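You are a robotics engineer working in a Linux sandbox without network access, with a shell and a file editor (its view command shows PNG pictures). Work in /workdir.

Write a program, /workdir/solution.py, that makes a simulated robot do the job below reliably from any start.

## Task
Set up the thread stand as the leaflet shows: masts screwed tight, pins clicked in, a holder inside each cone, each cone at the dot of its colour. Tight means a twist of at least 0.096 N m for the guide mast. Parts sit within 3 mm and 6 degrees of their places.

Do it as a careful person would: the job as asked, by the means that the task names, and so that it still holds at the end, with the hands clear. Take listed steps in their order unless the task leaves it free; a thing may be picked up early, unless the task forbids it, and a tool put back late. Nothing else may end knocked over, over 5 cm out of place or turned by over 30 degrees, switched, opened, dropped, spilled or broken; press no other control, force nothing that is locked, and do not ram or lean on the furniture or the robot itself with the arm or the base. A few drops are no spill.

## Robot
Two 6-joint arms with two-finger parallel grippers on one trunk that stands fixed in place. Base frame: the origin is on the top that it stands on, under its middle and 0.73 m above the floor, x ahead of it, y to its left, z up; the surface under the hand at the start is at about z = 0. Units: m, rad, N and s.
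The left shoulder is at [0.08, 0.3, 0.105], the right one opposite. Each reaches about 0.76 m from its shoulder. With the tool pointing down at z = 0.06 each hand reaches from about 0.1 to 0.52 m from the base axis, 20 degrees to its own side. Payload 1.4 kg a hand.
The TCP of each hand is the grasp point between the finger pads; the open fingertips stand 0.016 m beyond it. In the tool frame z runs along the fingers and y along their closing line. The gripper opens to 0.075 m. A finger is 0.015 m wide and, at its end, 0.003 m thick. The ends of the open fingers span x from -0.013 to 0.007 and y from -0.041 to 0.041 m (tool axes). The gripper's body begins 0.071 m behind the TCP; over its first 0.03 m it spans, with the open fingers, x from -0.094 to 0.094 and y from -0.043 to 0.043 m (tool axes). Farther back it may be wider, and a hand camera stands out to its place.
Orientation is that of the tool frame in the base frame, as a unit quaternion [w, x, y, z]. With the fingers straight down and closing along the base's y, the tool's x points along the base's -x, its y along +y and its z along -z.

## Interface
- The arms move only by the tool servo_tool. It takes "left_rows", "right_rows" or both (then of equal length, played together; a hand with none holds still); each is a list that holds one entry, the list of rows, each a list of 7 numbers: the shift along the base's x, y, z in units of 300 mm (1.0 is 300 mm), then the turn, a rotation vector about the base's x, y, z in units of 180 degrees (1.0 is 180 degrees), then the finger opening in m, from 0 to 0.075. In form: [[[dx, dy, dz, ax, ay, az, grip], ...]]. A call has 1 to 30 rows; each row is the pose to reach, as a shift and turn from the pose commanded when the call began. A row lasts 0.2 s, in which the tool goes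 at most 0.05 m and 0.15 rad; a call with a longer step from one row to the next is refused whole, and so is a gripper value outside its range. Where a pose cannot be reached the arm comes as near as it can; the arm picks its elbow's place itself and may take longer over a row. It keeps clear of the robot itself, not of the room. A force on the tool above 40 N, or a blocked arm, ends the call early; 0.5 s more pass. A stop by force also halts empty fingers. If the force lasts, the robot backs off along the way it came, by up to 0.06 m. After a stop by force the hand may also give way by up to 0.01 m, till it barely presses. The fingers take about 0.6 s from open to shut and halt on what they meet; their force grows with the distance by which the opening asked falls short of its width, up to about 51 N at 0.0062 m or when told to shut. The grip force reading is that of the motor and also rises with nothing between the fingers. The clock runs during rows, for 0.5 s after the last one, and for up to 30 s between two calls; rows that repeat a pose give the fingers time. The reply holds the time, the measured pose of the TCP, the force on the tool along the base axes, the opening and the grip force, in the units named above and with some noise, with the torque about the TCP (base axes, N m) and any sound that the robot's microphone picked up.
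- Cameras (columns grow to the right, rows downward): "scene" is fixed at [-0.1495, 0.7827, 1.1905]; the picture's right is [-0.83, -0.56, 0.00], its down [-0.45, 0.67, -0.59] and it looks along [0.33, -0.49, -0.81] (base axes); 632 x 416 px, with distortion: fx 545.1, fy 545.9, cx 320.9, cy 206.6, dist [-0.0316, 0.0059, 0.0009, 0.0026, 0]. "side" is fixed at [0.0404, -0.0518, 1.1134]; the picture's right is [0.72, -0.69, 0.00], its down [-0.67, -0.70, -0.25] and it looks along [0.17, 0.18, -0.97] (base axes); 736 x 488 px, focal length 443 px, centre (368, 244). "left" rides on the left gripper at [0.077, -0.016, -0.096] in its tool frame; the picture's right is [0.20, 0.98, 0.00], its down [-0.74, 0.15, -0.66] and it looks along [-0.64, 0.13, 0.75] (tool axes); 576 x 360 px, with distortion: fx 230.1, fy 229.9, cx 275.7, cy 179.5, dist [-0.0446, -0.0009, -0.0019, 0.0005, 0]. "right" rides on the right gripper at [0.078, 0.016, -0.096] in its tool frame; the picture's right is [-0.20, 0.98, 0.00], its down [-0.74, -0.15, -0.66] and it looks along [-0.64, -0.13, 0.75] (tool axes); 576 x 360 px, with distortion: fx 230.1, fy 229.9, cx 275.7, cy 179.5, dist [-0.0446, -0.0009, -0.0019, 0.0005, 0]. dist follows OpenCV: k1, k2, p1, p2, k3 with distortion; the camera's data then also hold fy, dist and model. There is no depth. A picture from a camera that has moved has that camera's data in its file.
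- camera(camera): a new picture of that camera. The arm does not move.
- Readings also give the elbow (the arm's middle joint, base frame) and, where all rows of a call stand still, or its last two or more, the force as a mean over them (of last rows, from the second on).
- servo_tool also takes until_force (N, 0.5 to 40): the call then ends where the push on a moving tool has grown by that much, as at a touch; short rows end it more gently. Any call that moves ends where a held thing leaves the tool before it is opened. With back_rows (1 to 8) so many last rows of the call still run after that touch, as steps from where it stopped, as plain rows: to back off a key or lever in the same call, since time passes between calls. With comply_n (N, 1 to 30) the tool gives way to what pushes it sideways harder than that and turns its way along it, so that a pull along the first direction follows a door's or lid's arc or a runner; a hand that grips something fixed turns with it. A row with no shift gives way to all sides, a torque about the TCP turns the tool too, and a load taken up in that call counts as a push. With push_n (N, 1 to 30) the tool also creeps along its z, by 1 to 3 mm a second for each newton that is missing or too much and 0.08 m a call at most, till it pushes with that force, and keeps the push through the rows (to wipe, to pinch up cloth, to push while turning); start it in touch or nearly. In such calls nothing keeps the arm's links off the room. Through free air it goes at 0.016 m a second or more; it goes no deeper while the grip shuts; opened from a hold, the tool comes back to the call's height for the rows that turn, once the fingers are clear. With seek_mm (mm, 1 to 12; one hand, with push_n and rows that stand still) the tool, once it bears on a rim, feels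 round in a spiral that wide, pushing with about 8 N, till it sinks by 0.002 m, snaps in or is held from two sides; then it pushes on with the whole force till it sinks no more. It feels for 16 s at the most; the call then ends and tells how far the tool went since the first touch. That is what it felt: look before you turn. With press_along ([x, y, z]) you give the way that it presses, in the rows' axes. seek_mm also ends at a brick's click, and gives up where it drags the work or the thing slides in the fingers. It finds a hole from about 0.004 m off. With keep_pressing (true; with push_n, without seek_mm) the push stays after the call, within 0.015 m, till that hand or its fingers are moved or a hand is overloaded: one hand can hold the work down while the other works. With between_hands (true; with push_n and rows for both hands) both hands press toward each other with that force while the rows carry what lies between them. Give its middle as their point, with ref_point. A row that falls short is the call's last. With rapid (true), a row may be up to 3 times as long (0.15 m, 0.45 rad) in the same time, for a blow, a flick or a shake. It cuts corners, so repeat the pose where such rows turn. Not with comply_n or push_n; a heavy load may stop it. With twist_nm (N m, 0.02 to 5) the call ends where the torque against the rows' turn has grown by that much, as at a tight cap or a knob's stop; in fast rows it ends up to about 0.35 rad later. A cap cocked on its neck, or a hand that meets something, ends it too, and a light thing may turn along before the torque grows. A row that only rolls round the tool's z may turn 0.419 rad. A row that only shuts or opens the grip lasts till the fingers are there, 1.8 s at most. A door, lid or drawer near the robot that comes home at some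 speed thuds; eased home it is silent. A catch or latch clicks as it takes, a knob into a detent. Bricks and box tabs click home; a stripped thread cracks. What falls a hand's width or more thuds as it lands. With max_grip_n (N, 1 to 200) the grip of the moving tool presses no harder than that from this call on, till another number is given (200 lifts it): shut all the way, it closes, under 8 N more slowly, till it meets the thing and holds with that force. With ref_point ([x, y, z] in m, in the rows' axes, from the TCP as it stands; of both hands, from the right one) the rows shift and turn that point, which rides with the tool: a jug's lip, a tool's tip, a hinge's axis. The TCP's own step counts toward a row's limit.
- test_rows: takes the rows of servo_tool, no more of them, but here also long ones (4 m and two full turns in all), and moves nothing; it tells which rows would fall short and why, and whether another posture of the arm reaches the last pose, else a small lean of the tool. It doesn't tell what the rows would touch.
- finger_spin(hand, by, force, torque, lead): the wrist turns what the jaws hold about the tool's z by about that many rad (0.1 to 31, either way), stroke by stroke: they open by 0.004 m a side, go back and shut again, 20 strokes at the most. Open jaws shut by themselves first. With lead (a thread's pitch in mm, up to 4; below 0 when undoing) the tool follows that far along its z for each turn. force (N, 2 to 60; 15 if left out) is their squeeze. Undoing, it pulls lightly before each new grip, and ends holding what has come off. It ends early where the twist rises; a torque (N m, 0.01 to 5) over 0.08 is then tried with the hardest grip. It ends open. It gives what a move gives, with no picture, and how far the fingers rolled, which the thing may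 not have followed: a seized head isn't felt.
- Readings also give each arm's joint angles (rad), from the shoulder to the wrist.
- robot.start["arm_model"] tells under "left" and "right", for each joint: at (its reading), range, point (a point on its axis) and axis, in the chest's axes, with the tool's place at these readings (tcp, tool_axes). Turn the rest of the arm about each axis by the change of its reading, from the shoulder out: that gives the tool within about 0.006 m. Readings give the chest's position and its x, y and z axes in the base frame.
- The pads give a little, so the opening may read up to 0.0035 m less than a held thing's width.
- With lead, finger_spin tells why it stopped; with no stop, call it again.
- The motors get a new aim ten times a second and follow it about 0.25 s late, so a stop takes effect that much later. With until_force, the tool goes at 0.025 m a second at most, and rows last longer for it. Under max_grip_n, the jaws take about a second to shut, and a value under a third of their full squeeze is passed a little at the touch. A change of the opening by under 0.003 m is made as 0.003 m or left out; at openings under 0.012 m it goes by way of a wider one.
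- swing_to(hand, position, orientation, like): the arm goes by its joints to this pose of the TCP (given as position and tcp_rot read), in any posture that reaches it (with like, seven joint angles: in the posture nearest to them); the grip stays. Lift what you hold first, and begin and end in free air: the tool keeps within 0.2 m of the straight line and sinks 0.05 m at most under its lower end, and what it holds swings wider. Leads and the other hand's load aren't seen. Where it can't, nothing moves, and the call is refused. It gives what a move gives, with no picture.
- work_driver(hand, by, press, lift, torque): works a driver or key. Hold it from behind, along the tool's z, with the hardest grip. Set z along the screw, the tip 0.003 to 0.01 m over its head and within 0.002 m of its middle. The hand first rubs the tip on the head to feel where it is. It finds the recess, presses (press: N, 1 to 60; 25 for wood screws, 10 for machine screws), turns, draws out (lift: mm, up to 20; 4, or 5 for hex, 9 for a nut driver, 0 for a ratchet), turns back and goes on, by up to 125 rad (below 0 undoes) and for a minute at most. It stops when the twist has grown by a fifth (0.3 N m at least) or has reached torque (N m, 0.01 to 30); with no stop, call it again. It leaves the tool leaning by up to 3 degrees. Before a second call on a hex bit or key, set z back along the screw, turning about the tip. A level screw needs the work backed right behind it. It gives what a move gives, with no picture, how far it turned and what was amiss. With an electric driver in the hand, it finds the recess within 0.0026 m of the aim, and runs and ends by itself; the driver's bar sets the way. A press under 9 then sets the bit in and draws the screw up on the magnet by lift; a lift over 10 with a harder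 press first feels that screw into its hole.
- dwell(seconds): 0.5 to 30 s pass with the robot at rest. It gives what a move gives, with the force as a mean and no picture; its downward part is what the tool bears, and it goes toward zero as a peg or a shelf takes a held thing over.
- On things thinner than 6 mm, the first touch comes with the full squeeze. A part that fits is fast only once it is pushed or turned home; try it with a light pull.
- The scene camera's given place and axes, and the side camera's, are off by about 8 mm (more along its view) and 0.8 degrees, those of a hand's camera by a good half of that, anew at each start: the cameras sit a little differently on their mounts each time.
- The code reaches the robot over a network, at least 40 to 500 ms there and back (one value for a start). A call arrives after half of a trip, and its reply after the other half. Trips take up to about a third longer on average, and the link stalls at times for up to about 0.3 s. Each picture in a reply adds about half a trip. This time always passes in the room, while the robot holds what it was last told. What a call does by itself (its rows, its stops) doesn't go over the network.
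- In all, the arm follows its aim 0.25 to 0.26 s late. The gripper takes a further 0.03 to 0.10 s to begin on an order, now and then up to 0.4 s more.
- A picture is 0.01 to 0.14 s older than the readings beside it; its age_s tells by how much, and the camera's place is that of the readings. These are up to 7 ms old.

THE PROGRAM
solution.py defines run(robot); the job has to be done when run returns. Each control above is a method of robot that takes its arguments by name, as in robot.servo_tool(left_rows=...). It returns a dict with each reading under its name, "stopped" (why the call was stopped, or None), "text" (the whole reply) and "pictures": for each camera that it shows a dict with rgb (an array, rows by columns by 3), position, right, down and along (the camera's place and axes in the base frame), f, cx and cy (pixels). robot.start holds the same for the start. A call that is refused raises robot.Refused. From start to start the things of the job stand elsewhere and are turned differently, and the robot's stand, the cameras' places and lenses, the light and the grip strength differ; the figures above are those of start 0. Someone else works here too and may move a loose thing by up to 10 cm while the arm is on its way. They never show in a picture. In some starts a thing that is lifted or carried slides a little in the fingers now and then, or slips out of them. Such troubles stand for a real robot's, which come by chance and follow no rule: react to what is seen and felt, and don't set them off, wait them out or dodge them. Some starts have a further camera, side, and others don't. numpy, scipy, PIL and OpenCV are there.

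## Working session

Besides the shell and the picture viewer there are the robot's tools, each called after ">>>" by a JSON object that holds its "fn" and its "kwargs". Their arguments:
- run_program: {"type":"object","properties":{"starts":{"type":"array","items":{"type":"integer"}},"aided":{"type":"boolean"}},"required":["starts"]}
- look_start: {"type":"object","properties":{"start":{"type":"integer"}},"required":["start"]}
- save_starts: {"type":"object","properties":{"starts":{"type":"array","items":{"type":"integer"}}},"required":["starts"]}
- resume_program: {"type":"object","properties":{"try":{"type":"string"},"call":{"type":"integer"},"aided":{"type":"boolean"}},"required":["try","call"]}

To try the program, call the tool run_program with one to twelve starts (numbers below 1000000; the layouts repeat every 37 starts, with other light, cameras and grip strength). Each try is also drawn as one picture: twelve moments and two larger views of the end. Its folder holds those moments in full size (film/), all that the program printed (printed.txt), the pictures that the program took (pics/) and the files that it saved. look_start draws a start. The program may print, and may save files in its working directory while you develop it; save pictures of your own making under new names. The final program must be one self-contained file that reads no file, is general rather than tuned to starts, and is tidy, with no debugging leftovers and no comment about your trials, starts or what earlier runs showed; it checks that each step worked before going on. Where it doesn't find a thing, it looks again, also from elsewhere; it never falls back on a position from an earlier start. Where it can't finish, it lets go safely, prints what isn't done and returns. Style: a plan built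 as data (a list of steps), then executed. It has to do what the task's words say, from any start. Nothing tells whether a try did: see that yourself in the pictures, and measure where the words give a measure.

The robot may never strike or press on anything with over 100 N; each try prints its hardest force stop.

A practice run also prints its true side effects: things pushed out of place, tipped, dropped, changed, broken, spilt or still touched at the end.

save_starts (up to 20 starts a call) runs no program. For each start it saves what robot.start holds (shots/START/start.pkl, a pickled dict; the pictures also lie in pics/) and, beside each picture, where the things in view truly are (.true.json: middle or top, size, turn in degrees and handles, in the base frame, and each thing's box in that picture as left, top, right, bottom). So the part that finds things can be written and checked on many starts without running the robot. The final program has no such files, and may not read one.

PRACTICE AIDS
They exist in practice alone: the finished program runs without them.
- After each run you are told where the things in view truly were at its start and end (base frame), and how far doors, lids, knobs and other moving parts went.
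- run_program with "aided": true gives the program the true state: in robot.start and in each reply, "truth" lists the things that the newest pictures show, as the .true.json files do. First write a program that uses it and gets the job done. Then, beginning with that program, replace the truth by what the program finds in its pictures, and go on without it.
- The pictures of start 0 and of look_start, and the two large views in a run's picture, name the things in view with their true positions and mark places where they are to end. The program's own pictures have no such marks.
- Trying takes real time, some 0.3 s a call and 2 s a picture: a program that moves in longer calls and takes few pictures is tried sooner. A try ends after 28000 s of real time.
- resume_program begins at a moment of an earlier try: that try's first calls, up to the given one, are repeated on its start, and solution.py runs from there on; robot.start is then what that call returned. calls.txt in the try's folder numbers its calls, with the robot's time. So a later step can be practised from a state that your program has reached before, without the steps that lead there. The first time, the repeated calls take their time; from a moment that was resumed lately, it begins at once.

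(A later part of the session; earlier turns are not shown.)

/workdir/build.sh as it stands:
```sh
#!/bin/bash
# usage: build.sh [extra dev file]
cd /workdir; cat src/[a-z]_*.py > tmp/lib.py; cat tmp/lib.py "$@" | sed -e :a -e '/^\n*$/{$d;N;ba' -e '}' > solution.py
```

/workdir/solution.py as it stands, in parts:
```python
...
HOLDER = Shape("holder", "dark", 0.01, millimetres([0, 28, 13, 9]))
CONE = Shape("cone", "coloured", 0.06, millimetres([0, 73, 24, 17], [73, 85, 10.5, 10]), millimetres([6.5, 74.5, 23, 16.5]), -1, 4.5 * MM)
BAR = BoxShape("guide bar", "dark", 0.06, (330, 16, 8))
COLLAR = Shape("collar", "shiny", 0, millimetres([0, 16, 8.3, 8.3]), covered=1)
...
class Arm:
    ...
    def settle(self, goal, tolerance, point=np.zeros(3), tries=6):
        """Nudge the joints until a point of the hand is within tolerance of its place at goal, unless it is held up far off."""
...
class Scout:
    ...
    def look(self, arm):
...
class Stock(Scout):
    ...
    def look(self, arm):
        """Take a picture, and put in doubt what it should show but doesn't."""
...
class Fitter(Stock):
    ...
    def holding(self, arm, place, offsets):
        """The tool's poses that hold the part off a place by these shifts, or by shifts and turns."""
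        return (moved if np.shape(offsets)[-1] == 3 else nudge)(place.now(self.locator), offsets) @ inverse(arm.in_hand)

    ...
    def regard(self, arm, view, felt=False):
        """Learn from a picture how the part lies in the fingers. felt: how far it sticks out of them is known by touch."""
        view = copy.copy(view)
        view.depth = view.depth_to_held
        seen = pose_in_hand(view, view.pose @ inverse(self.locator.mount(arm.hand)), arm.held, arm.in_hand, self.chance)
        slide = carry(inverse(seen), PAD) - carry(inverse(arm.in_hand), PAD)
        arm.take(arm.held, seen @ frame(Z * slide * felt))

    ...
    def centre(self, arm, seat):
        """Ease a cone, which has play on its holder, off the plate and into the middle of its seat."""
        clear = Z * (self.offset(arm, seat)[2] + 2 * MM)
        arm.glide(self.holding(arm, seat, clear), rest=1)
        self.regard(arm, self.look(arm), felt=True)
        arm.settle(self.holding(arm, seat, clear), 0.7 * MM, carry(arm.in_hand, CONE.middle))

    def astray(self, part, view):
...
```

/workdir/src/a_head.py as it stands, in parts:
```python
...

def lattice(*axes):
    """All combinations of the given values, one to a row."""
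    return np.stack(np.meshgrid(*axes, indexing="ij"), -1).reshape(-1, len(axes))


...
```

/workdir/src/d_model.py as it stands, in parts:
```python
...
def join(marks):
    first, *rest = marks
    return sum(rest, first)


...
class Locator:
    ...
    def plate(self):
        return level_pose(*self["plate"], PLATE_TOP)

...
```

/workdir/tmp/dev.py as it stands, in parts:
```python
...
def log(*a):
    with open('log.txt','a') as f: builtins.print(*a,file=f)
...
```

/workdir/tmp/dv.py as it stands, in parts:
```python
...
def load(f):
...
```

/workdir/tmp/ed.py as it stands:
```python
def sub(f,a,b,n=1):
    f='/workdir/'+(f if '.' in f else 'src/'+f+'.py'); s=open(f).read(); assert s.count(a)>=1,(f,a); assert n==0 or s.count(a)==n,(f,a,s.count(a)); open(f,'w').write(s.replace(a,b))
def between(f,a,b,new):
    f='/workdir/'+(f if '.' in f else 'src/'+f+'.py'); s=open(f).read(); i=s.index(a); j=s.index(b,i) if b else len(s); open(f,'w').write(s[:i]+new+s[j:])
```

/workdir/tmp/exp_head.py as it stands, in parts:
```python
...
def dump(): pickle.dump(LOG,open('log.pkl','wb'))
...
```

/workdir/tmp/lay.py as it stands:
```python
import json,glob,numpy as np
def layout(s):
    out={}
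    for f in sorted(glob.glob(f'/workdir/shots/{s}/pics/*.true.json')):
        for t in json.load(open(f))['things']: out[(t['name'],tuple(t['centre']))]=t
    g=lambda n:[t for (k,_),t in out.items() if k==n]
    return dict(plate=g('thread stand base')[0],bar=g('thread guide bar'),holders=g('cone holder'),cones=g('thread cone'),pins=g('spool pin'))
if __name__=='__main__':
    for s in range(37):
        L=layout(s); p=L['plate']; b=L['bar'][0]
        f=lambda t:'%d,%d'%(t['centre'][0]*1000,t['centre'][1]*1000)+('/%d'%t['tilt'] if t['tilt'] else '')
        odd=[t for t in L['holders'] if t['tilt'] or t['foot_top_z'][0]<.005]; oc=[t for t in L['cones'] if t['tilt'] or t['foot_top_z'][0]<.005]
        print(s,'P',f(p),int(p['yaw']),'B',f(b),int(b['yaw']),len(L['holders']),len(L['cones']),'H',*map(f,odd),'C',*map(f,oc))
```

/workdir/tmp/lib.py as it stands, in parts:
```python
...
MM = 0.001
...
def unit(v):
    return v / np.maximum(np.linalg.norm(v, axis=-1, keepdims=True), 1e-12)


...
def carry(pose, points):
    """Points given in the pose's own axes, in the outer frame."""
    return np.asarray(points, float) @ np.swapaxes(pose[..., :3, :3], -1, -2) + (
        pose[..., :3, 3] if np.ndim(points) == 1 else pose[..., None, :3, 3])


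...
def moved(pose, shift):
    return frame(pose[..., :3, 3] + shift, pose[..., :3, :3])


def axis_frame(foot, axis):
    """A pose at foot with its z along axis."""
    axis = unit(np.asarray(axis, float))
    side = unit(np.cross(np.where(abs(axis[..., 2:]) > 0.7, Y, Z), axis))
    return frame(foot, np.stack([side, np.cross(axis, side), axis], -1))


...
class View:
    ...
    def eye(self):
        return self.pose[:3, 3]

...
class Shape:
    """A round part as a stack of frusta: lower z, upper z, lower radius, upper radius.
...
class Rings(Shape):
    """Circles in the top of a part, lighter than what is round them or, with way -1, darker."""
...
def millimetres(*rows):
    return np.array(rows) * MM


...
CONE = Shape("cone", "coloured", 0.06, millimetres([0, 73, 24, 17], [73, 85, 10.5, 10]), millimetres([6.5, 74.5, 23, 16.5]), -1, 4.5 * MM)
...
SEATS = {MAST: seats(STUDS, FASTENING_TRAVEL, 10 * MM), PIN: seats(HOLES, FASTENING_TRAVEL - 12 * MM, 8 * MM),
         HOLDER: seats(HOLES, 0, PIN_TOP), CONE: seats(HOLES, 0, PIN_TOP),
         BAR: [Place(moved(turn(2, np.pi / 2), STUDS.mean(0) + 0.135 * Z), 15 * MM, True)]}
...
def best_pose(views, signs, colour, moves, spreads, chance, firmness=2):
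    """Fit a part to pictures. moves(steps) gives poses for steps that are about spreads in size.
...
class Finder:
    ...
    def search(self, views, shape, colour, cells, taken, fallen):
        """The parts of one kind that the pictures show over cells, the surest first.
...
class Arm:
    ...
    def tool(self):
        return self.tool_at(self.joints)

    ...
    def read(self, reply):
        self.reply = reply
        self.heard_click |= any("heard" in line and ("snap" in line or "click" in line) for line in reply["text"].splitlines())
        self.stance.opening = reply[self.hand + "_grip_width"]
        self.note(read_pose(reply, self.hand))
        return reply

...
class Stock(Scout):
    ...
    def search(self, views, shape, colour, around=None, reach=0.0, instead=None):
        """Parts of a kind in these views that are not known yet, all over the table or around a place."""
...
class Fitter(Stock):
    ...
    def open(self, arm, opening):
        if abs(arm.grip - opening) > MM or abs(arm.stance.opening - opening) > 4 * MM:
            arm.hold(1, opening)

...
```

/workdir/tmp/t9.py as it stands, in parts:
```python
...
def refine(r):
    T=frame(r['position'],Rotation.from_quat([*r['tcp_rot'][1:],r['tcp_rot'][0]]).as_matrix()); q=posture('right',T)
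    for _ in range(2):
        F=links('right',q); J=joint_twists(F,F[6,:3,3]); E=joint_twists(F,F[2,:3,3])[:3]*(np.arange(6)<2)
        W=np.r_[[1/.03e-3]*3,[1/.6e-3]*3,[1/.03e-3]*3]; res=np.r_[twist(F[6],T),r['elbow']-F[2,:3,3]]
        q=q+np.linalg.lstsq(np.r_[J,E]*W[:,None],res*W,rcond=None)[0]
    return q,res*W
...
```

View /workdir/tmp/m.png

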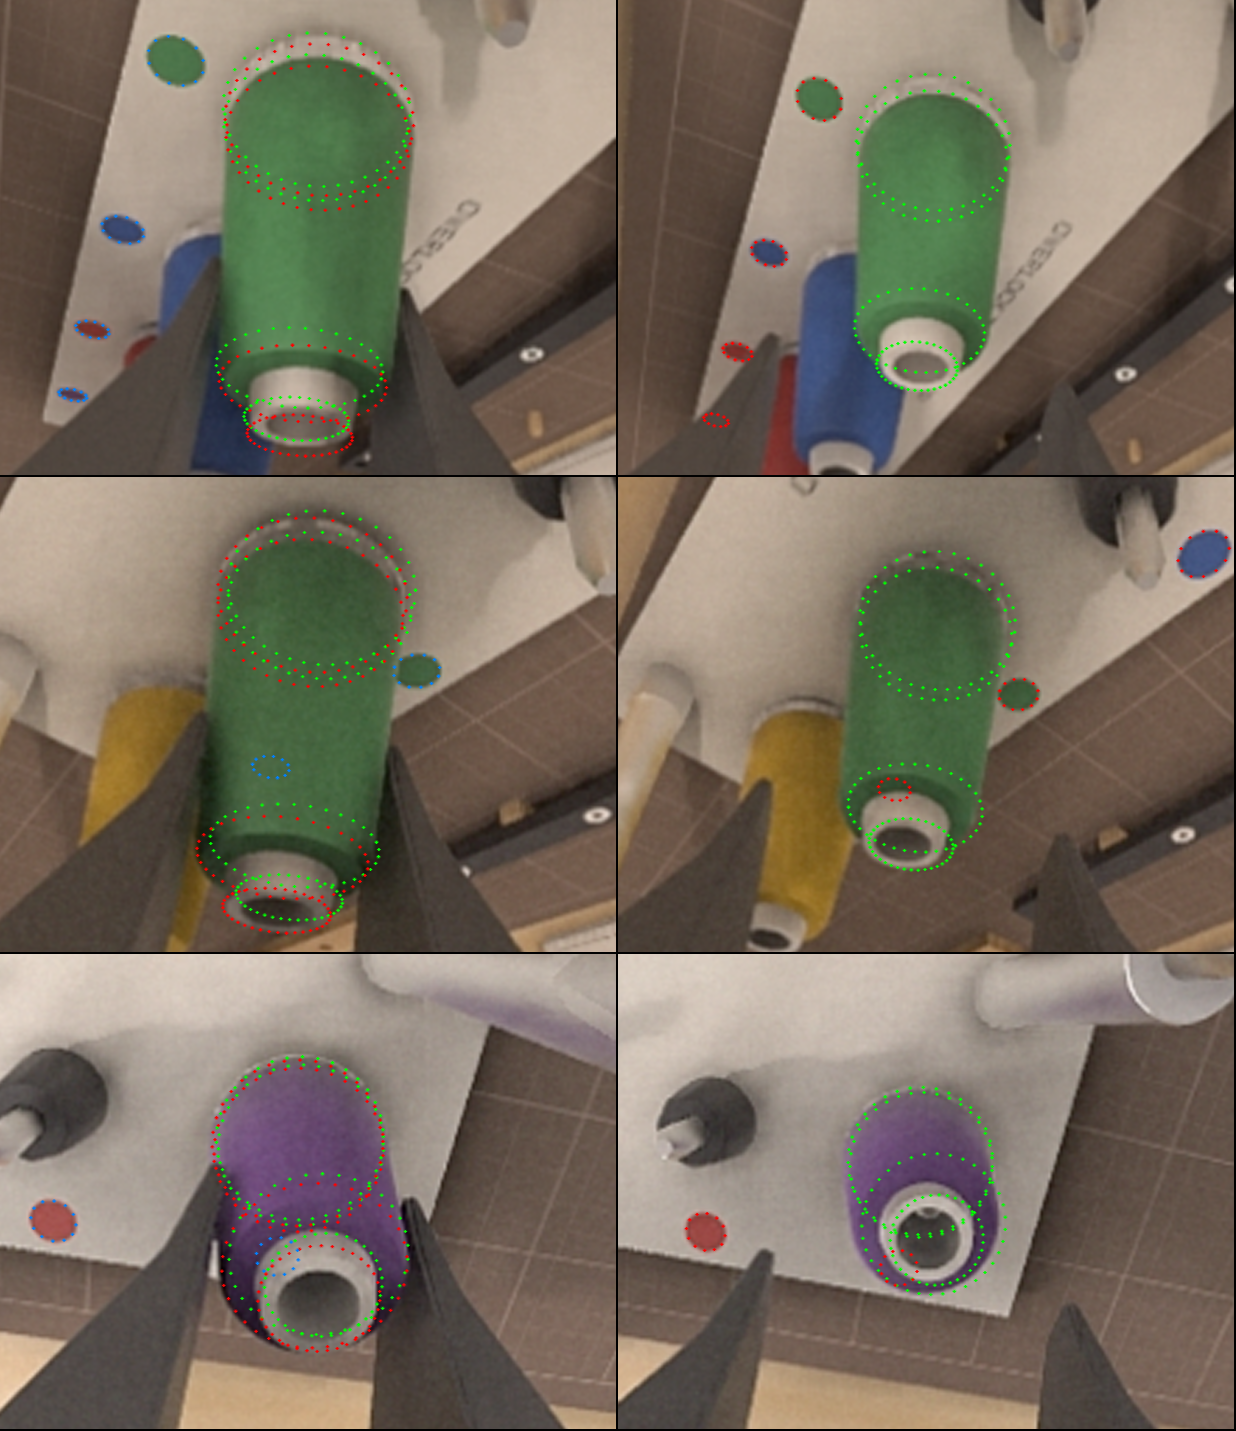

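```bash
cd /workdir; cat > tmp/a2_.py <<'E'
from dv import *
import re
cases=pickle.load(open('/tmp/cones.pkl','rb'))
rows=[]
for run,i,n1,n2,col,fin in cases:
    v=load(f'{run}/v{n1:03d}.pkl'); L=open(run+'/log.txt').read()
    m=re.search(rf'\n  v{n1} .*?regard -> foot\[([^\]]*)\] ax\[([^\]]*)\].*?centre -> \[([^\]]*)\]',L,re.S)
    foot=np.array(m[1].split(),float); ax=np.array(m[2].split(),float)/100; o=np.array(m[3].split(),float)
    ty=unit(v.tool[:2,1])
    T=v.plate@SEATS[CONE][i].pose
    H=axis_frame(foot/1000,ax)
    at=(carry(v.tool@H,Z*.04)-carry(T,Z*.04))[:2]*1000
    rows.append([ty@fin-ty@o[:2],foot[1]+ax[1]*60,foot[1],ty@at,ty@(o[:2]-at)])
    print(run[-3:],v.hand[0],i,np.array(rows[-1]))
rows=np.array(rows); np.set_printoptions(precision=2); print(np.corrcoef(rows.T)[0]); 
A=np.c_[rows[:,[1,4]],np.ones(len(rows))]; c=np.linalg.lstsq(A,rows[:,0],rcond=None)[0]; print(c,(rows[:,0]-A@c).std(),rows[:,0].std())
E
cd tmp; python3 a2_.py | tail -62
```

```text
222 l 0 [-0.5  0.5  0.4 -1.1  0.8]
222 l 1 [-0.3  0.5  1.5  1.2 -1.4]
222 l 2 [ 0.   0.3  1.2  0.7 -0.2]
222 l 3 [-0.   0.4  1.   1.2 -1. ]
222 l 4 [ 0.5  0.7  1.1  2.  -1.9]
226 l 0 [-0.8 -0.2 -0.7 -0.1  0.6]
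226 l 1 [ 0.8  0.   0.1  1.7 -1.5]
226 r 2 [-0.8  0.  -0.5 -1.   1. ]
226 l 3 [ 0.6  0.1 -0.1  1.2 -1.2]
226 l 4 [-0.5  0.4  0.6 -0.7  1.1]
228 l 0 [0.8 0.  0.  0.1 0.3]
228 l 1 [ 0.8 -0.1 -0.5  1.4 -0.8]
228 l 2 [ 2.4 -0.1 -0.2  1.4 -2.1]
228 l 3 [ 2.  -0.1 -1.7  1.  -1.4]
229 l 0 [ 0.2  0.3 -0.4  0.4  0.1]
229 r 1 [-0.9 -0.1  0.4 -1.8  1.4]
229 l 2 [ 0.2  0.2 -0.   0.4 -0.9]
229 l 3 [0.4 0.  0.2 0.  0.8]
229 l 4 [ 0.3  0.2  0.3 -0.2  0.3]
230 l 3 [-1.8 -0.  -0.1 -1.6  1.7]
230 l 2 [-0.6  0.  -0.1  1.1 -1. ]
230 r 1 [ 0.1  0.1  0.3  0.8 -1. ]
230 l 0 [ 0.8  0.2  0.6 -0.7  0.2]
232 l 0 [ 0.9  0.  -0.1 -1.5  1.1]
232 l 1 [ 0.6  0.3 -0.1  2.6 -2.6]
232 r 2 [-0.6 -0.1 -0.7 -1.8  1.4]
232 l 3 [ 0.3  0.  -0.6  0.3  0. ]
233 r 0 [ 0.8  0.1  0.3  2.2 -2. ]
233 l 1 [ 0.2 -0.2 -1.2 -0.7  0.8]
233 r 2 [ 1.1  0.2 -0.  -1.1  1.3]
233 l 3 [ 0.7  0.1 -0.   1.7 -1.8]
233 l 4 [-0.9 -0.   0.1 -0.5  0.7]
236 r 0 [-0.1  0.3  1.1  0.8 -1.2]
236 l 1 [-0.3 -0.1 -0.2  1.5 -1.6]
236 r 2 [-0.1  0.1  0.5  0.7 -1.2]
236 r 3 [-0.   0.4  0.9 -0.1  0. ]
236 l 4 [-0.5  0.4  0.6 -0.9  1.3]
243 l 4 [ 0.7  0.2  0.7 -0.6  1. ]
243 l 3 [-1.7 -0.1  0.3 -2.2  1.7]
243 l 2 [-1.2 -0.1  0.3 -2.1  1.7]
243 l 1 [-1.1 -0.1 -0.3 -0.6  0.1]
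243 l 0 [-0.4  0.  -0.1  0.6 -0.5]
244 l 1 [-0.1 -0.2 -0.7 -0.1 -0. ]
244 r 2 [ 0.2 -0.  -0.1 -0.3  0.1]
244 l 3 [ 0.4 -0.1 -0.4 -0.4  0.2]
244 l 4 [-0.1  0.3  0.8  1.5 -1.5]
245 l 0 [-2.2  1.6  1.5 -1.   1. ]
245 l 1 [-1.2  1.4  1.6 -2.1  2.1]
245 l 2 [-1.8  0.3  0.8 -1.8  1.6]
245 l 3 [-1.5  0.1  0.2 -0.8  0.8]
245 l 4 [-1.8  1.2  2.  -0.4  0.7]
253 l 0 [-1.  -0.1 -0.5 -1.4  1.3]
253 l 1 [-1.   0.3  0.7 -0.5  0.8]
253 l 2 [-1.3  0.2  1.4 -0.8  0.6]
253 l 3 [-1.4  0.  -0.1 -0.6  0.2]
253 l 4 [-1.2  0.4  1.3 -0.7  0.4]
[ 1.   -0.34 -0.4   0.59 -0.59]
[-0.75 -0.45 -0.07] 0.7292986761890419 0.9558740939388904
```

```bash
cd /workdir; cp -r src tmp/src_bak14; cat > tmp/a2_.py <<'E'
from dv import *
ch=np.random.default_rng(0)
cases=pickle.load(open('/tmp/cones.pkl','rb'))
VV=[load(f'{c[0]}/v{c[3]:03d}.pkl') for c in cases]
def cone(lo,hi,w,n): return Shape("cone","coloured",.06,CONE.frusta,millimetres([lo,hi,w,n]),-1,4.5*MM)
def test(name,signs,verbose=False):
    rows=[]
    for (run,i,n1,n2,col,fin),v in zip(cases,VV):
        T=v.plate@SEATS[CONE][i].pose
        tx=unit(v.eye[:2]-T[:2,3]); B=np.array([tx,[-tx[1],tx[0]]])
        pose,m=best_pose([v],signs,col,lambda st: moved(T,st@np.array([X,Y])),[2*MM]*2,ch)
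        rows.append(B@((pose-T)[:2,3]*1000-fin))
    rows=np.array(rows); np.set_printoptions(precision=2); print(name,rows.mean(0),rows.std(0),abs(rows).max(0))
for c in [(7.3,75.5,22.8,16.3),(7.3,75,23,16.5),(7.3,75.5,23,16.2),(7.3,75.5,22.6,16.5),(7,76,22.7,16.2),(7.5,76,23,16.5)]:
    test(c,(cone(*c),)); test('   ring',(cone(*c),Rings([Z*.085],7*MM,-1)))
E
cd tmp; python3 a2_.py
```

```text
(7.3, 75.5, 22.8, 16.3) [-0.07 -0.16] [0.61 0.28] [1.94 0.84]
   ring [ 0.08 -0.15] [0.55 0.29] [1.86 0.77]
(7.3, 75, 23, 16.5) [-0.33 -0.15] [0.63 0.29] [2.11 0.79]
   ring [-0.08 -0.15] [0.55 0.29] [1.77 0.78]
(7.3, 75.5, 23, 16.2) [-0.32 -0.16] [0.62 0.27] [2.07 0.78]
   ring [-0.05 -0.15] [0.53 0.29] [1.65 0.75]
(7.3, 75.5, 22.6, 16.5) [ 0.19 -0.16] [0.63 0.28] [2.16 0.78]
   ring [ 0.23 -0.16] [0.57 0.29] [2.18 0.8 ]
(7, 76, 22.7, 16.2) [-0.1  -0.17] [0.5  0.28] [1.62 0.82]
   ring [ 0.04 -0.16] [0.45 0.29] [1.44 0.79]
(7.5, 76, 23, 16.5) [-0.07 -0.16] [0.58 0.3 ] [1.95 0.79]
   ring [ 0.05 -0.15] [0.53 0.3 ] [1.94 0.82]
```

```bash
cd /workdir/tmp; cat > p_.py <<'E'
from ed import *
sub('e_parts','millimetres([0, 73, 24, 17], [73, 85, 10.5, 10]), millimetres([6.5, 74.5, 23, 16.5]), -1, 4.5 * MM)',
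    'millimetres([0, 73, 24, 17], [73, 85, 10.5, 10]),\n             millimetres([7, 76, 22.7, 16.2]), -1, 4.5 * MM)')
sub('k_skills','''        self.regard(arm, self.look(arm), felt=True)
        arm.settle(self.holding(arm, seat, clear), 0.7 * MM, carry(arm.in_hand, CONE.middle))
''','''        for _ in range(2):
            self.regard(arm, self.look(arm), felt=True)
            arm.settle(self.holding(arm, seat, clear), 0.7 * MM, carry(arm.in_hand, CONE.middle))
''')
E
python3 p_.py; cd ..; ./build.sh; cat > tmp/lint.py <<'E'
import ast,re,collections
src=open('/workdir/solution.py').read(); t=ast.parse(src)
words=collections.Counter(re.findall(r'[A-Za-z_]\w*',re.sub(r'""".*?"""','',re.sub(r'#.*','',src),flags=re.S)))
loads=collections.Counter(n.id for n in ast.walk(t) if isinstance(n,ast.Name) and isinstance(n.ctx,ast.Load))
attrs=collections.Counter(n.attr for n in ast.walk(t) if isinstance(n,ast.Attribute) and isinstance(n.ctx,ast.Load))
for n in t.body:
    names=[]
    if isinstance(n,(ast.FunctionDef,ast.ClassDef)): names=[n.name]
    if isinstance(n,ast.Assign): names=[x.id for tg in n.targets for x in ast.walk(tg) if isinstance(x,ast.Name)]
    if isinstance(n,(ast.Import,ast.ImportFrom)): names=[a.asname or a.name for a in n.names]
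    for k in names:
        if not loads[k]: print('unused top',k)
    if isinstance(n,ast.ClassDef):
        for m in n.body:
            if isinstance(m,ast.FunctionDef) and not attrs[m.name] and not m.name.startswith('__'): print('unused method',n.name,m.name)
            if isinstance(m,ast.AnnAssign) and not attrs[m.target.id]: print('unused field',n.name,m.target.id)
for k in {n.attr for n in ast.walk(t) if isinstance(n,ast.Attribute) and isinstance(n.ctx,ast.Store)}:
    if not attrs[k]: print('attr never read',k)
for f in ast.walk(t):
    if isinstance(f,ast.FunctionDef):
        ld={n.id for n in ast.walk(f) if isinstance(n,ast.Name) and isinstance(n.ctx,ast.Load)}
        st={n.id for n in ast.walk(f) if isinstance(n,ast.Name) and isinstance(n.ctx,ast.Store)}|{a.arg for a in f.args.args}
        u=st-ld-{'_','self'}
        if u: print('unused local',f.name,u)
import builtins
defined={n.id for n in ast.walk(t) if isinstance(n,ast.Name) and isinstance(n.ctx,ast.Store)}|{a.arg for n in ast.walk(t) if isinstance(n,ast.arguments) for a in n.args+n.kwonlyargs+[x for x in (n.vararg,n.kwarg) if x]}|{n.name for n in ast.walk(t) if isinstance(n,(ast.FunctionDef,ast.ClassDef,ast.ExceptHandler))}|{a.asname or a.name for n in ast.walk(t) if isinstance(n,(ast.Import,ast.ImportFrom)) for a in n.names}|set(dir(builtins))
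print('undefined',set(loads)-defined)
L=src.split('\n'); print(len(L),'lines; >120:',sum(len(l)>120 for l in L),'>130:',sum(len(l)>130 for l in L),'max',max(map(len,L)))
for i,l in enumerate(L):
    if re.search(r'\bopen\(|print\(|pickle|truth',l): print(i+1,l.strip()[:130])
E
python3 tmp/lint.py
```

```text
unused top angle_between
unused top run
unused local part_spheres {'narrow'}
unused local find_things {'attempt'}
unused local look_over {'attempt'}
unused local clear_hands {'attempt'}
unused local spots {'reach'}
undefined set()
2903 lines; >120: 78 >130: 15 max 151
2415 def open(self, arm, opening):
2436 self.open(arm, handling.opening)
2666 self.open(arm, handling.opening)
2857 print(f"{step.words}: {trouble}")
2902 print("Not done: " + "; ".join(step.words for step in undone) if undone else "The thread stand is set up.")
```

```bash
cd /workdir; grep -n "angle_between" tmp/*.py src/*.py | grep -v "^tmp/lib" | cut -c1-100 | head; grep -n "def part_spheres" -A12 src/*.py; grep -n "def spots" -A22 src/*.py; awk 'length>125{print FILENAME":"FNR": "$0}' src/*.py
```

```text
tmp/exp_head.py:69:    C=T@x.lo.mount(h); cost=angle_between(C[:,:3,3]-target,np.array(way,float))+.
src/a_head.py:97:def angle_between(a, b):
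src/f_plan.py:12:def part_spheres(shape):
src/f_plan.py-13-    if shape is BAR:
src/f_plan.py-14-        return rod_beads(shape.rods())
src/f_plan.py-15-    spheres = []
src/f_plan.py-16-    for low, high, wide, narrow in shape.frusta:
src/f_plan.py-17-        if wide < 9 * MM:
src/f_plan.py-18-            spheres.append(beads(Z * (low + wide), Z * (high - wide), wide, 9 * MM))
src/f_plan.py-19-            continue
src/f_plan.py-20-        for z in np.linspace(low + 4 * MM, high - 4 * MM, int((high - low) / 0.022) + 2):
src/f_plan.py-21-            spheres.append(np.c_[circle(8) * (shape.radius(z) - 3 * MM) + Z * z, np.full(8, 4 * MM)])
src/f_plan.py-22-    return np.concatenate(spheres)
src/f_plan.py-23-
src/f_plan.py-24-
src/d_model.py:323:def spots_on_white(view):
src/d_model.py-324-    """Round dark or coloured spots on a bright ground: their pixels and colours against that ground."""
src/d_model.py-325-    rgb, whiteness = view.rgb, view.whiteness
src/d_model.py-326-    ground = cv2.morphologyEx(whiteness, cv2.MORPH_CLOSE, cv2.getStructuringElement(cv2.MORPH_ELLIPSE, (41, 41)))
src/d_model.py-327-    dark = (whiteness < 0.68 * ground) & (ground > 0.5)
src/d_model.py-328-    count, labels, stats, middles = cv2.connectedComponentsWithStats(dark.astype(np.uint8))
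src/d_model.py-329-    pixels, tints = [], []
src/d_model.py-330-    for label in range(1, count):
src/d_model.py-331-        left, top, width, height, area = stats[label]
src/d_model.py-332-        if not 4 <= area <= 1500 or not sample(view.depth, middles[label]):
src/d_model.py-333-            continue
src/d_model.py-334-        rows, columns = np.nonzero(labels[top:top + height, left:left + width] == label)
src/d_model.py-335-        small, large = np.linalg.eigvalsh(np.cov(columns, rows) + np.eye(2) / 12)
src/d_model.py-336-        if area < 0.9 * 4 * np.pi * np.sqrt(small * large) or large > 9 * small:
src/d_model.py-337-            continue
src/d_model.py-338-        around = middles[label] + circle(16)[:, :2] * (np.array([width, height]) * 0.6 + 3)
src/d_model.py-339-        pixels.append(middles[label])
src/d_model.py-340-        tints.append(np.log(sample(rgb, middles[label]) / np.median(sample(rgb, around) + 1e-3, 0)))
src/d_model.py-341-    return np.reshape(pixels, (-1, 2)), np.reshape(tints, (-1, 3))
src/d_model.py-342-
src/d_model.py-343-
src/d_model.py-344-def match_plate(view, hues):
src/d_model.py-345-    """Find the plate's dots and holes anywhere in a picture.
--
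src/d_model.py:518:        def spots(reach):
src/d_model.py-519-            for normal in np.eye(2):
src/d_model.py-520-                true = carry(locator.plate, points)
src/d_model.py-521-                yield "plate", true, np.tile(normal, (len(true), 1)), (pixels - view.project(true)) @ normal, 3.0
src/d_model.py-522-
src/d_model.py-523-        locator.fit(view, hand, stance, spots, (200, 50, 20))
src/d_model.py-524-        locator.fit(view, hand, stance, lambda reach: [locator.plate_edges(view, reach)], (5, 3))
src/d_model.py-525-        if view.plate_met < max(40, 0.4 * view.plate_seen):
src/d_model.py-526-            locator.recall(before)
src/d_model.py-527-            view.pose, view.plate_met = locator.camera(hand, stance), 0
src/d_model.py-528-        return view.plate_met > 0
src/d_model.py-529-
src/d_model.py-530-
src/d_model.py:232:         mat_lever[:, self.at[hand, "root"]] = point_lever(eye - frames[0, :3, 3]) @ np.kron(np.eye(2), self.base(hand)[:3, :3])
src/d_model.py:503:         _, memory, (view.plate_met, view.plate_seen, view.mat_met, view.mat_seen) = max(outcomes, key=lambda outcome: outcome[0])
src/e_parts.py:51:         return [np.r_[circle(12) * wide + Z * low, circle(12) * narrow + Z * high] for low, high, wide, narrow in self.frusta]
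src/e_parts.py:237:         away = np.hypot(np.maximum(1 - (tint / colour).real, 0), 1.5 * (tint / colour).imag) * max(1, 0.7 / abs(colour) - 0.3)
src/e_parts.py:367:                 return self.rested(shape, middle + steps[:, :3], nudge(frame(0 * Z, start[:3, :3]), steps * [0, 0, 0, 1, 1, 1]))
src/e_parts.py:374:         shares = [share(support(views, (sign,), part.colour, part.pose[None]), doubt) for sign, doubt in zip(part.signs, (30, 8))]
src/e_parts.py:405:         levels = self.locator.floor(cells)[:, None] + np.r_[shape.height / 2, shape.radius(shape.height / 2) + [0, 0.009 * fallen]]
src/e_parts.py:412:             families += [likely([self.rested(shape, cells, turn(0, flip))]) for flip in (0, np.pi)[:1 + (fallen and shape is HOLDER)]]
src/f_plan.py:76:         aside = np.sqrt(np.maximum(square - along * along, 0)) - self.wide[:, None] - near * (self.taper / self.size)[:, None]
src/f_plan.py:78:         outside = np.minimum((np.maximum(aside, 0) ** 2 + (along - near) ** 2).min(0), (np.maximum(faces, 0) ** 2).sum(0).min(0))
src/f_plan.py:85: COLUMNS = [(0 * Z, 0.05 * Z, 0.048), (0.1 * Z, [-0.162, 0, 0.555], 0.02), *((foot, foot + 0.105 * Z, 0.04) for foot in ARM_FEET)]
src/f_plan.py:90:     rods = [[0, 0, 0, 0, 0, 0.048, 0.052, 0.052], [0, 0, 0, 0, 0, 0.1, 0.033, 0.033], [0, 0, 0.1, -0.162, 0, 0.555, 0.02, 0.02],
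src/f_plan.py:224: # Reckoned from the mat: the walls, what lies on the next table, and the leaflet, which may stand anywhere along the far side.
src/f_plan.py:268:             boxes += [box(pose, np.r_[-half, -0.1], np.r_[half, -GRAZE]) for pose, half in ((mat, MAT_HALF), (plate, PLATE_HALF))]
src/g_arm.py:85:         self.heard_click |= any("heard" in line and ("snap" in line or "click" in line) for line in reply["text"].splitlines())
src/g_arm.py:202:         """Nudge the joints until a point of the hand is within tolerance of its place at goal, unless it is held up far off."""
src/h_grasp.py:21:         self.costs = 60 * shallow + 3 * abs(offset) + 8 * abs(level - level[0]) + (lean < -0.1) * (1.2 if len(offsets) == 1 and capture < 1.5 else 0.1)
src/h_grasp.py:43:     HOLDER: Handling([17, 20], leans(0, 10, 20, 30, 38, 45, 58, -10, -20, -30, -55), 44, 200, 2.0, (1.0, 1.0, 25), [0, 0, -32], (0, 4, 7)),
src/h_grasp.py:44:     CONE: Handling([60, 48], leans(0, 10, 18, 26, 34, 42, 50, 58, -15, -30, -42, -54), 60, 35, 3.0, (1.0, 1.0, 20), [0, 0, -48], (0, 8)),
src/h_grasp.py:57:     return sum(0.6 * np.exp(-(length((np.nan_to_num(ways) - mishap) * JOINT_SWEEP).min(-1) / 0.05) ** 2) for mishap in mishaps)
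src/h_grasp.py:84:         postures = arm.solve(np.stack([tools, tools @ handling.way_out(grips[:, None]), moved(tools, Z * (place.mouth + LIFT))], 2))
src/h_grasp.py:90:         costs += dread(postures, arm.mishaps) + 12 * (shape in RODS and place.on_plate) * np.maximum(tilt - STEEPEST_ON_ROD, 0)
src/h_grasp.py:109:         return cells[self.chance.choice(len(cells), min(count, np.count_nonzero(odds)), False, (odds + 1e-30) / (odds + 1e-30).sum())]
src/h_grasp.py:116:         return [Place(pose) for pose in self.finder.rested(part.shape, self.free_spots(part, count, part.shape.radius(0)), np.eye(4))]
src/h_grasp.py:126:         return [Place(moved(pose, Z * lift)) for heading in np.arange(8) * np.pi / 4 for pose in self.finder.laid(part.shape, spots, heading)]
src/h_grasp.py:159:             costs = np.array([self.costs(room, part.shape, place, inverse(arm.in_hand)[None], care=0.4)[0] for place in places])
src/h_grasp.py:180:         """Grips of any kind, bred from random ones for the room that they leave: for each its cost, its posture and itself."""
src/h_grasp.py:183:         low, high = np.array([[-4, 0.3, -0.13 * (shape is BAR), -2.6, -1.1, 0], [4, 0.75, 0.13 * (shape is BAR), 2.6, 1.1, deepest]])
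src/h_grasp.py:199:                 costs[near] = (0.015 / np.maximum(reach, 0.035) + 0.002 / np.maximum(gaps - MM, MM) + 0.4 * (1 + tools[near, 2, 2])
src/i_look.py:23:         return Room(arm, self.world.obstacles(arm.hand, (held,)), arm.stance.opening, held and held.shape, arm.in_hand, self.lid)
src/j_stock.py:70:         cells = cells[room.distance(cells + Z * (self.locator.floor(cells)[:, None] + 6 * MM)) > min(7.5 * MM, 0.8 * shape.radius(0))]
src/j_stock.py:72:         return self.finder.search(views, shape, colour, cells, taken, instead.fallen if instead else self.lost_at is not None)
src/j_stock.py:95:             self.world.fittings += [[*carry(part.pose, [x, -0.014, -0.008]), *carry(part.pose, [x, 0.014, -0.008]), 0.009, 0.009]
src/j_stock.py:113:                     found = self.search(self.views, shape, colour, self.lost_at if shape in RODS else None, 0.14 + 0.05 * wider)
src/j_stock.py:158:             if part.shape in (CONE, HOLDER, BAR) and not covered and part is not arm.held and length(part.middle - view.eye) < 0.33:
src/k_skills.py:224:         pose, _ = best_pose([view], part.signs, part.colour, lambda steps: moved(part.pose, steps @ [X, Y]), [2 * MM] * 2, self.chance)
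src/l_job.py:155:         return [step for step in plan if step in undone or step.details and not self.in_place(step.details[0], self.seat(*step.details))]
```

```bash
cd /workdir/tmp; cat > p_.py <<'E'
from ed import *
between('a_head','def angle_between','def lattice','')
sub('f_plan','for low, high, wide, narrow in shape.frusta:\n        if wide < 9','for low, high, wide, _ in shape.frusta:\n        if wide < 9')
E
cat ed.py; python3 p_.py; sed -n 92,102p ../src/a_head.py
cat > wrap.py <<'E'
import tokenize,io,ast,glob,sys
W=120
def once(src):
    lines=src.split('\n'); toks=list(tokenize.generate_tokens(io.StringIO(src).readline)); stack=[]; cands={}; prev=None; fs=0
    for t in toks:
        if t.type==tokenize.FSTRING_START: fs+=1
        if t.type==tokenize.FSTRING_END: fs-=1; prev=t; continue
        if fs and t.type!=tokenize.FSTRING_START: continue
        r,c=t.start
        if stack and prev and prev.end[0]==r and prev.end[1]<c:
            kind=0 if t.string=='for' else 1 if prev.string==',' else 0.5 if t.string in('if','else','and','or') else 2 if t.string in('+','-','&','|') else 3 if t.string in('*','@','/','>','<') else None
            if prev.string==',' and any(x for x in [0]): pass
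            if kind is not None and not (prev.string==',' and stack[-1][3]): cands.setdefault(r,[]).append((len(stack),kind,c,stack[-1][1]+1,stack[-1][0]))
        if t.string=='for' and stack: stack[-1][3]=True
        if t.string=='in' and stack: stack[-1][3]=False
        if t.type==tokenize.OP and t.string in '([{': stack.append([r,c,t.string,False])
        elif t.type==tokenize.OP and t.string in ')]}': stack.pop()
        prev=t
    for r,l in enumerate(lines,1):
        if len(l)>W:
            ok=[(d*4+k,-c,c,ind) for d,k,c,ind,_ in cands.get(r,[]) if c<=W+1 and ind+len(l)-c<=W and ind<=64 and c>ind+12]
            if ok:
                _,_,c,ind=min(ok); lines[r-1:r]=[l[:c].rstrip(),' '*ind+l[c:]]; return '\n'.join(lines)
    return src
for f in sorted(glob.glob('/workdir/src/*.py')):
    s0=s=open(f).read()
    while (n:=once(s))!=s: s=n
    assert ast.dump(ast.parse(s))==ast.dump(ast.parse(s0)); open(f,'w').write(s)
E
cp -r ../src /tmp/src_prewrap; python3 wrap.py; cd ..; diff -r /tmp/src_prewrap src | grep '^>' | cut -c3-; echo ------; awk 'length>120{print FILENAME":"FNR": "$0}' src/*.py
```

```text
def sub(f,a,b,n=1):
    f='/workdir/'+(f if '.' in f else 'src/'+f+'.py'); s=open(f).read(); assert s.count(a)>=1,(f,a); assert n==0 or s.count(a)==n,(f,a,s.count(a)); open(f,'w').write(s.replace(a,b))
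def between(f,a,b,new):
    f='/workdir/'+(f if '.' in f else 'src/'+f+'.py'); s=open(f).read(); i=s.index(a); j=s.index(b,i) if b else len(s); open(f,'w').write(s[:i]+new+s[j:])
    axis = unit(np.asarray(axis, float))
    side = unit(np.cross(np.where(abs(axis[..., 2:]) > 0.7, Y, Z), axis))
    return frame(foot, np.stack([side, np.cross(axis, side), axis], -1))


def lattice(*axes):
    """All combinations of the given values, one to a row."""
    return np.stack(np.meshgrid(*axes, indexing="ij"), -1).reshape(-1, len(axes))


def span(reach, step):
        blocks = {"plate": (np.zeros(3), 0.1),
                  "stand": (np.zeros(6), np.array([0.03, 0.03, 0.003, 0.015, 0.015, 0.06]))}
            best, most = ([middle.real, middle.imag, np.angle(scale)], points[found],
                          pixels[gaps.argmin(1)[found]]), score
            tint = np.median(colours(view.raw, rectangle_marks(PLATE_HALF + 0.025, 0.005, MAT_TOP - PLATE_TOP).points),
                             0)
            outcomes.append(((view.plate_met + view.mat_met - 40 * handicap) / (1 + handicap), locator.remember(),
                             counts))
        _, memory, (view.plate_met, view.plate_seen, view.mat_met,
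                    view.mat_seen) = max(outcomes, key=lambda outcome: outcome[0])
        return [np.r_[circle(12) * wide + Z * low, circle(12) * narrow + Z * high]
                for low, high, wide, narrow in self.frusta]
                capped, z = beyond & (way != self.covered), (z + way * self.rim * beyond
                                                             * (way == self.covered))[..., None]
                pieces.append((out * radius + z * Z, along,
                               out * (way * slope if way == self.covered else 1) + way * Z))
        away = np.hypot(np.maximum(1 - (tint / colour).real, 0),
                        1.5 * (tint / colour).imag) * max(1, 0.7 / abs(colour) - 0.3)
                levels = np.where(within(part.pose, part.shape.half[:2], points), part.foot[2] + part.shape.height,
                                  levels)
                return self.rested(shape, middle + steps[:, :3],
                                   nudge(frame(0 * Z, start[:3, :3]), steps * [0, 0, 0, 1, 1, 1]))
        shares = [share(support(views, (sign,), part.colour, part.pose[None]), doubt)
                  for sign, doubt in zip(part.signs, (30, 8))]
                like, count = like + seen * np.maximum(sample(widened(view, finish), view.project(points)),
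                                                       0), count + seen
        levels = self.locator.floor(cells)[:, None] + np.r_[shape.height / 2,
                                                            shape.radius(shape.height / 2) + [0, 0.009 * fallen]]
            families += [likely([self.rested(shape, cells, turn(0, flip))])
                         for flip in (0, np.pi)[:1 + (fallen and shape is HOLDER)]]
PALM_SPHERES = np.concatenate([beads([-0.081, y, -0.075], [-0.008, y, -0.075], 0.016, 0.025)
                               for y in span(0.031, 0.031)]
        aside = np.sqrt(np.maximum(square - along * along,
                                   0)) - self.wide[:, None] - near * (self.taper / self.size)[:, None]
        outside = np.minimum((np.maximum(aside, 0) ** 2 + (along - near) ** 2).min(0),
                             (np.maximum(faces, 0) ** 2).sum(0).min(0))
COLUMNS = [(0 * Z, 0.05 * Z, 0.048), (0.1 * Z, [-0.162, 0, 0.555], 0.02),
           *((foot, foot + 0.105 * Z, 0.04) for foot in ARM_FEET)]
    rods = [[0, 0, 0, 0, 0, 0.048, 0.052, 0.052], [0, 0, 0, 0, 0, 0.1, 0.033, 0.033],
            [0, 0, 0.1, -0.162, 0, 0.555, 0.02, 0.02],
        paths = np.nan_to_num(arm.solve(moved(arm.tool_at(posture), ways[:, None] * np.arange(9)[:, None] * 0.0125)),
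                              nan=9)
        return np.array(rods + self.fittings
                        + [rod for part in self.parts if part not in without for rod in part.rods()])
        boxes += [box(self.locator.stand @ frame(foot), [-0.031, -0.101, -0.1], [0.044, 0.101, 0.004])
                  for foot in ARM_FEET]
            boxes += [box(pose, np.r_[-half, -0.1], np.r_[half, -GRAZE])
                      for pose, half in ((mat, MAT_HALF), (plate, PLATE_HALF))]
        self.heard_click |= any("heard" in line and ("snap" in line or "click" in line)
                                for line in reply["text"].splitlines())
            reply = self.robot.test_rows(**self.rows(forward(self.hand, self.aim),
                                                     forward(self.hand, self.aims(path)[0])))
                step = np.linalg.lstsq(np.r_[levers * chosen, 0.01 * np.eye(6)], np.r_[wanted, np.zeros(6)],
                                       rcond=None)[0]
            lead = np.where(behind > 0.6 * abs(self.lag(np.sign(step))), behind * np.sign(step),
                            self.lag(np.sign(step)))
    MAST: Handling([90, 72], leans(0, 10, 18, 26, 34, 42, 50, 58), 38, 200, 1.15, (1.2, 0.3, 20), [-28, 0, -12],
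                   (0, 7, 11)),
    PIN: Handling([50], leans(0, 8, 16, 24, 32, 40, 47, 54, 60), 30, 200, 1.1, (1.2, 0.3, 20), [0, 0, -38],
                  (0, 10, 14)),
    HOLDER: Handling([17, 20], leans(0, 10, 20, 30, 38, 45, 58, -10, -20, -30, -55), 44, 200, 2.0, (1.0, 1.0, 25),
                     [0, 0, -32], (0, 4, 7)),
    CONE: Handling([60, 48], leans(0, 10, 18, 26, 34, 42, 50, 58, -15, -30, -42, -54), 60, 35, 3.0, (1.0, 1.0, 20),
                   [0, 0, -48], (0, 8)),
    return (Obstacles(shape.rods(), [box(frame(Z), -X, X)]).distance(carry(grips, spheres[:, :3]))
            - spheres[:, 3]).min(1)
    return sum(0.6 * np.exp(-(length((np.nan_to_num(ways) - mishap) * JOINT_SWEEP).min(-1) / 0.05) ** 2)
               for mishap in mishaps)
        postures = arm.solve(np.stack([tools, tools @ handling.way_out(grips[:, None]),
                                       moved(tools, Z * (place.mouth + LIFT))], 2))
        costs += dread(postures, arm.mishaps) + 12 * (shape in RODS
                                                      and place.on_plate) * np.maximum(tilt - STEEPEST_ON_ROD, 0)
        return cells[self.chance.choice(len(cells), min(count, np.count_nonzero(odds)), False,
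                                        (odds + 1e-30) / (odds + 1e-30).sum())]
        return [seat for seat in SEATS[shape] if shape in RODS
                and all(part.seat is not seat for part in self.world.parts)]
        return [Place(moved(pose, Z * lift)) for heading in np.arange(8) * np.pi / 4
                for pose in self.finder.laid(part.shape, spots, heading)]
            yield [(Place(moved(place.pose, Z * 3 * MM * (part.shape in RODS))), place)
                   for place in self.lying(part, 6, 0)]
            costs = np.array([self.costs(room, part.shape, place, inverse(arm.in_hand)[None], care=0.4)[0]
                              for place in places])
        way = arm.solve(np.r_[blend(tool @ HANDLING[part.shape].way_out(grip), tool, [0, 0.5, 1]),
                              [moved(tool, Z * LIFT)]])
        low, high = np.array([[-4, 0.3, -0.13 * (shape is BAR), -2.6, -1.1, 0],
                              [4, 0.75, 0.13 * (shape is BAR), 2.6, 1.1, deepest]])
            grips = turn(2, np.pi * (spin > 0) if shape is BAR
                         else spin) @ grip_pose(level * shape.height, lean, offset)
            ways = arm.solve(np.stack([tools, tools @ handling.way_out(grips), moved(tools, Z * (part.mouth + LIFT))],
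                                      1))
                costs[near] = (0.015 / np.maximum(reach, 0.035) + 0.002 / np.maximum(gaps - MM, MM)
                               + 0.4 * (1 + tools[near, 2, 2])
        return Room(arm, self.world.obstacles(arm.hand, (held,)), arm.stance.opening, held
                    and held.shape, arm.in_hand, self.lid)
        rays = unit(chance.uniform([-0.7, -0.55, 1], [0.7, 0.05, 1],
                                   (count, 3))) * chance.uniform(0.7, 1.15, (count, 1))
            kin = [part.middle for shape, _, _ in self.lacking()
                   for part in self.parts(shape)] if self.world.parts else []
                cells = cells[within(self.locator.mat, MAT_HALF, cells)
                              & ~within(self.locator.plate, PLATE_HALF, cells)]
        cells = cells[room.distance(cells + Z * (self.locator.floor(cells)[:, None] + 6 * MM))
                      > min(7.5 * MM, 0.8 * shape.radius(0))]
        return self.finder.search(views, shape, colour, cells, taken, instead.fallen if instead
                                  else self.lost_at is not None)
        parts = [Part(shape, seat.now(self.locator), colour, seat.mouth, seat, seat.pose)
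                 for seat in SEATS.get(shape, ())]
            self.world.fittings += [[*carry(part.pose, [x, -0.014, -0.008]), *carry(part.pose, [x, 0.014, -0.008]),
                                     0.009, 0.009]
                    found = self.search(self.views, shape, colour, self.lost_at if shape in RODS
                                        else None, 0.14 + 0.05 * wider)
            if part.shape in (CONE, HOLDER,
                              BAR) and not covered and part is not arm.held and length(part.middle - view.eye) < 0.33:
            arm.glide(moved(arm.tool, Z * min(under - carry(arm.tool, FINGERTIP[1:4] * [1, 0, 1])[:, 2].min(), 0)),
                      3 * MM)
        return offsets[np.argmax(wanted + 300 * np.minimum(gaps, 6 * MM)
                                 - 3 * length(offsets - self.offset(arm, place)))]
        spot = self.best_offset(arm, seat, spots,
                                within(self.locator.plate, PLATE_HALF, middle + spots, -0.01)) * [1, 1, 0]
                aim = grid[gaussian_filter(odds.reshape(len(steps), len(steps), -1),
                                           0.75 * (1 + capture / MM)).argmax()]
        pose, _ = best_pose([view], part.signs, part.colour, lambda steps: moved(part.pose, steps @ [X, Y]),
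                            [2 * MM] * 2, self.chance)
    ways = np.r_[np.c_[[np.cross(Y, along), Y, along], np.zeros((3, 3))],
                 np.c_[np.zeros((2, 3)), [Y, np.cross(Y, along)]]]
        return [step for step in plan if step in undone or step.details
                and not self.in_place(step.details[0], self.seat(*step.details))]
          for shape, words in ((MAST, "screw a mast tight"), (PIN, "click a pin in"),
                               (HOLDER, "put a holder on its pin"),
------
src/d_model.py:233:         mat_lever[:, self.at[hand, "root"]] = point_lever(eye - frames[0, :3, 3]) @ np.kron(np.eye(2), self.base(hand)[:3, :3])
src/f_plan.py:230: # Reckoned from the mat: the walls, what lies on the next table, and the leaflet, which may stand anywhere along the far side.
src/g_arm.py:204:         """Nudge the joints until a point of the hand is within tolerance of its place at goal, unless it is held up far off."""
src/h_grasp.py:21:         self.costs = 60 * shallow + 3 * abs(offset) + 8 * abs(level - level[0]) + (lean < -0.1) * (1.2 if len(offsets) == 1 and capture < 1.5 else 0.1)
src/h_grasp.py:23:         self.opening, self.squeeze, self.capture, self.retreat = opening * MM, squeeze, capture * MM, np.array(retreat) * MM
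src/h_grasp.py:68:     """One arm takes a part with this grip and lets it go at the first of these places that will do, or else anywhere."""
src/h_grasp.py:114:         odds = free * (away.min(0) > 0.17) * (away.min(0) < 0.42) * (1e-9 + (1 + 12 * part.upright * (away.max(0) < 0.47)))
src/h_grasp.py:126:         return [Place(pose) for pose in self.finder.rested(part.shape, self.free_spots(part, count, part.shape.radius(0)), np.eye(4))]
src/h_grasp.py:140:         """Yield more and more places where the part may wait on its way, each with the pose in which it comes to rest."""
src/h_grasp.py:165:         """Where the part that a hand holds can be set down: at the first wanted place that will do, or else on free ground.
src/h_grasp.py:194:         """Grips of any kind, bred from random ones for the room that they leave: for each its cost, its posture and itself."""
src/k_skills.py:116:         """Learn from a picture how the part lies in the fingers. felt: how far it sticks out of them is known by touch."""
src/k_skills.py:167:         """See how the part is held, and learn from dabs in the air how far the arm has to be led astray to hit its mark."""
src/k_skills.py:233:         """Press the pin that stands in its hole until it snaps in, or gives way without that; tells whether it snapped."""
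```

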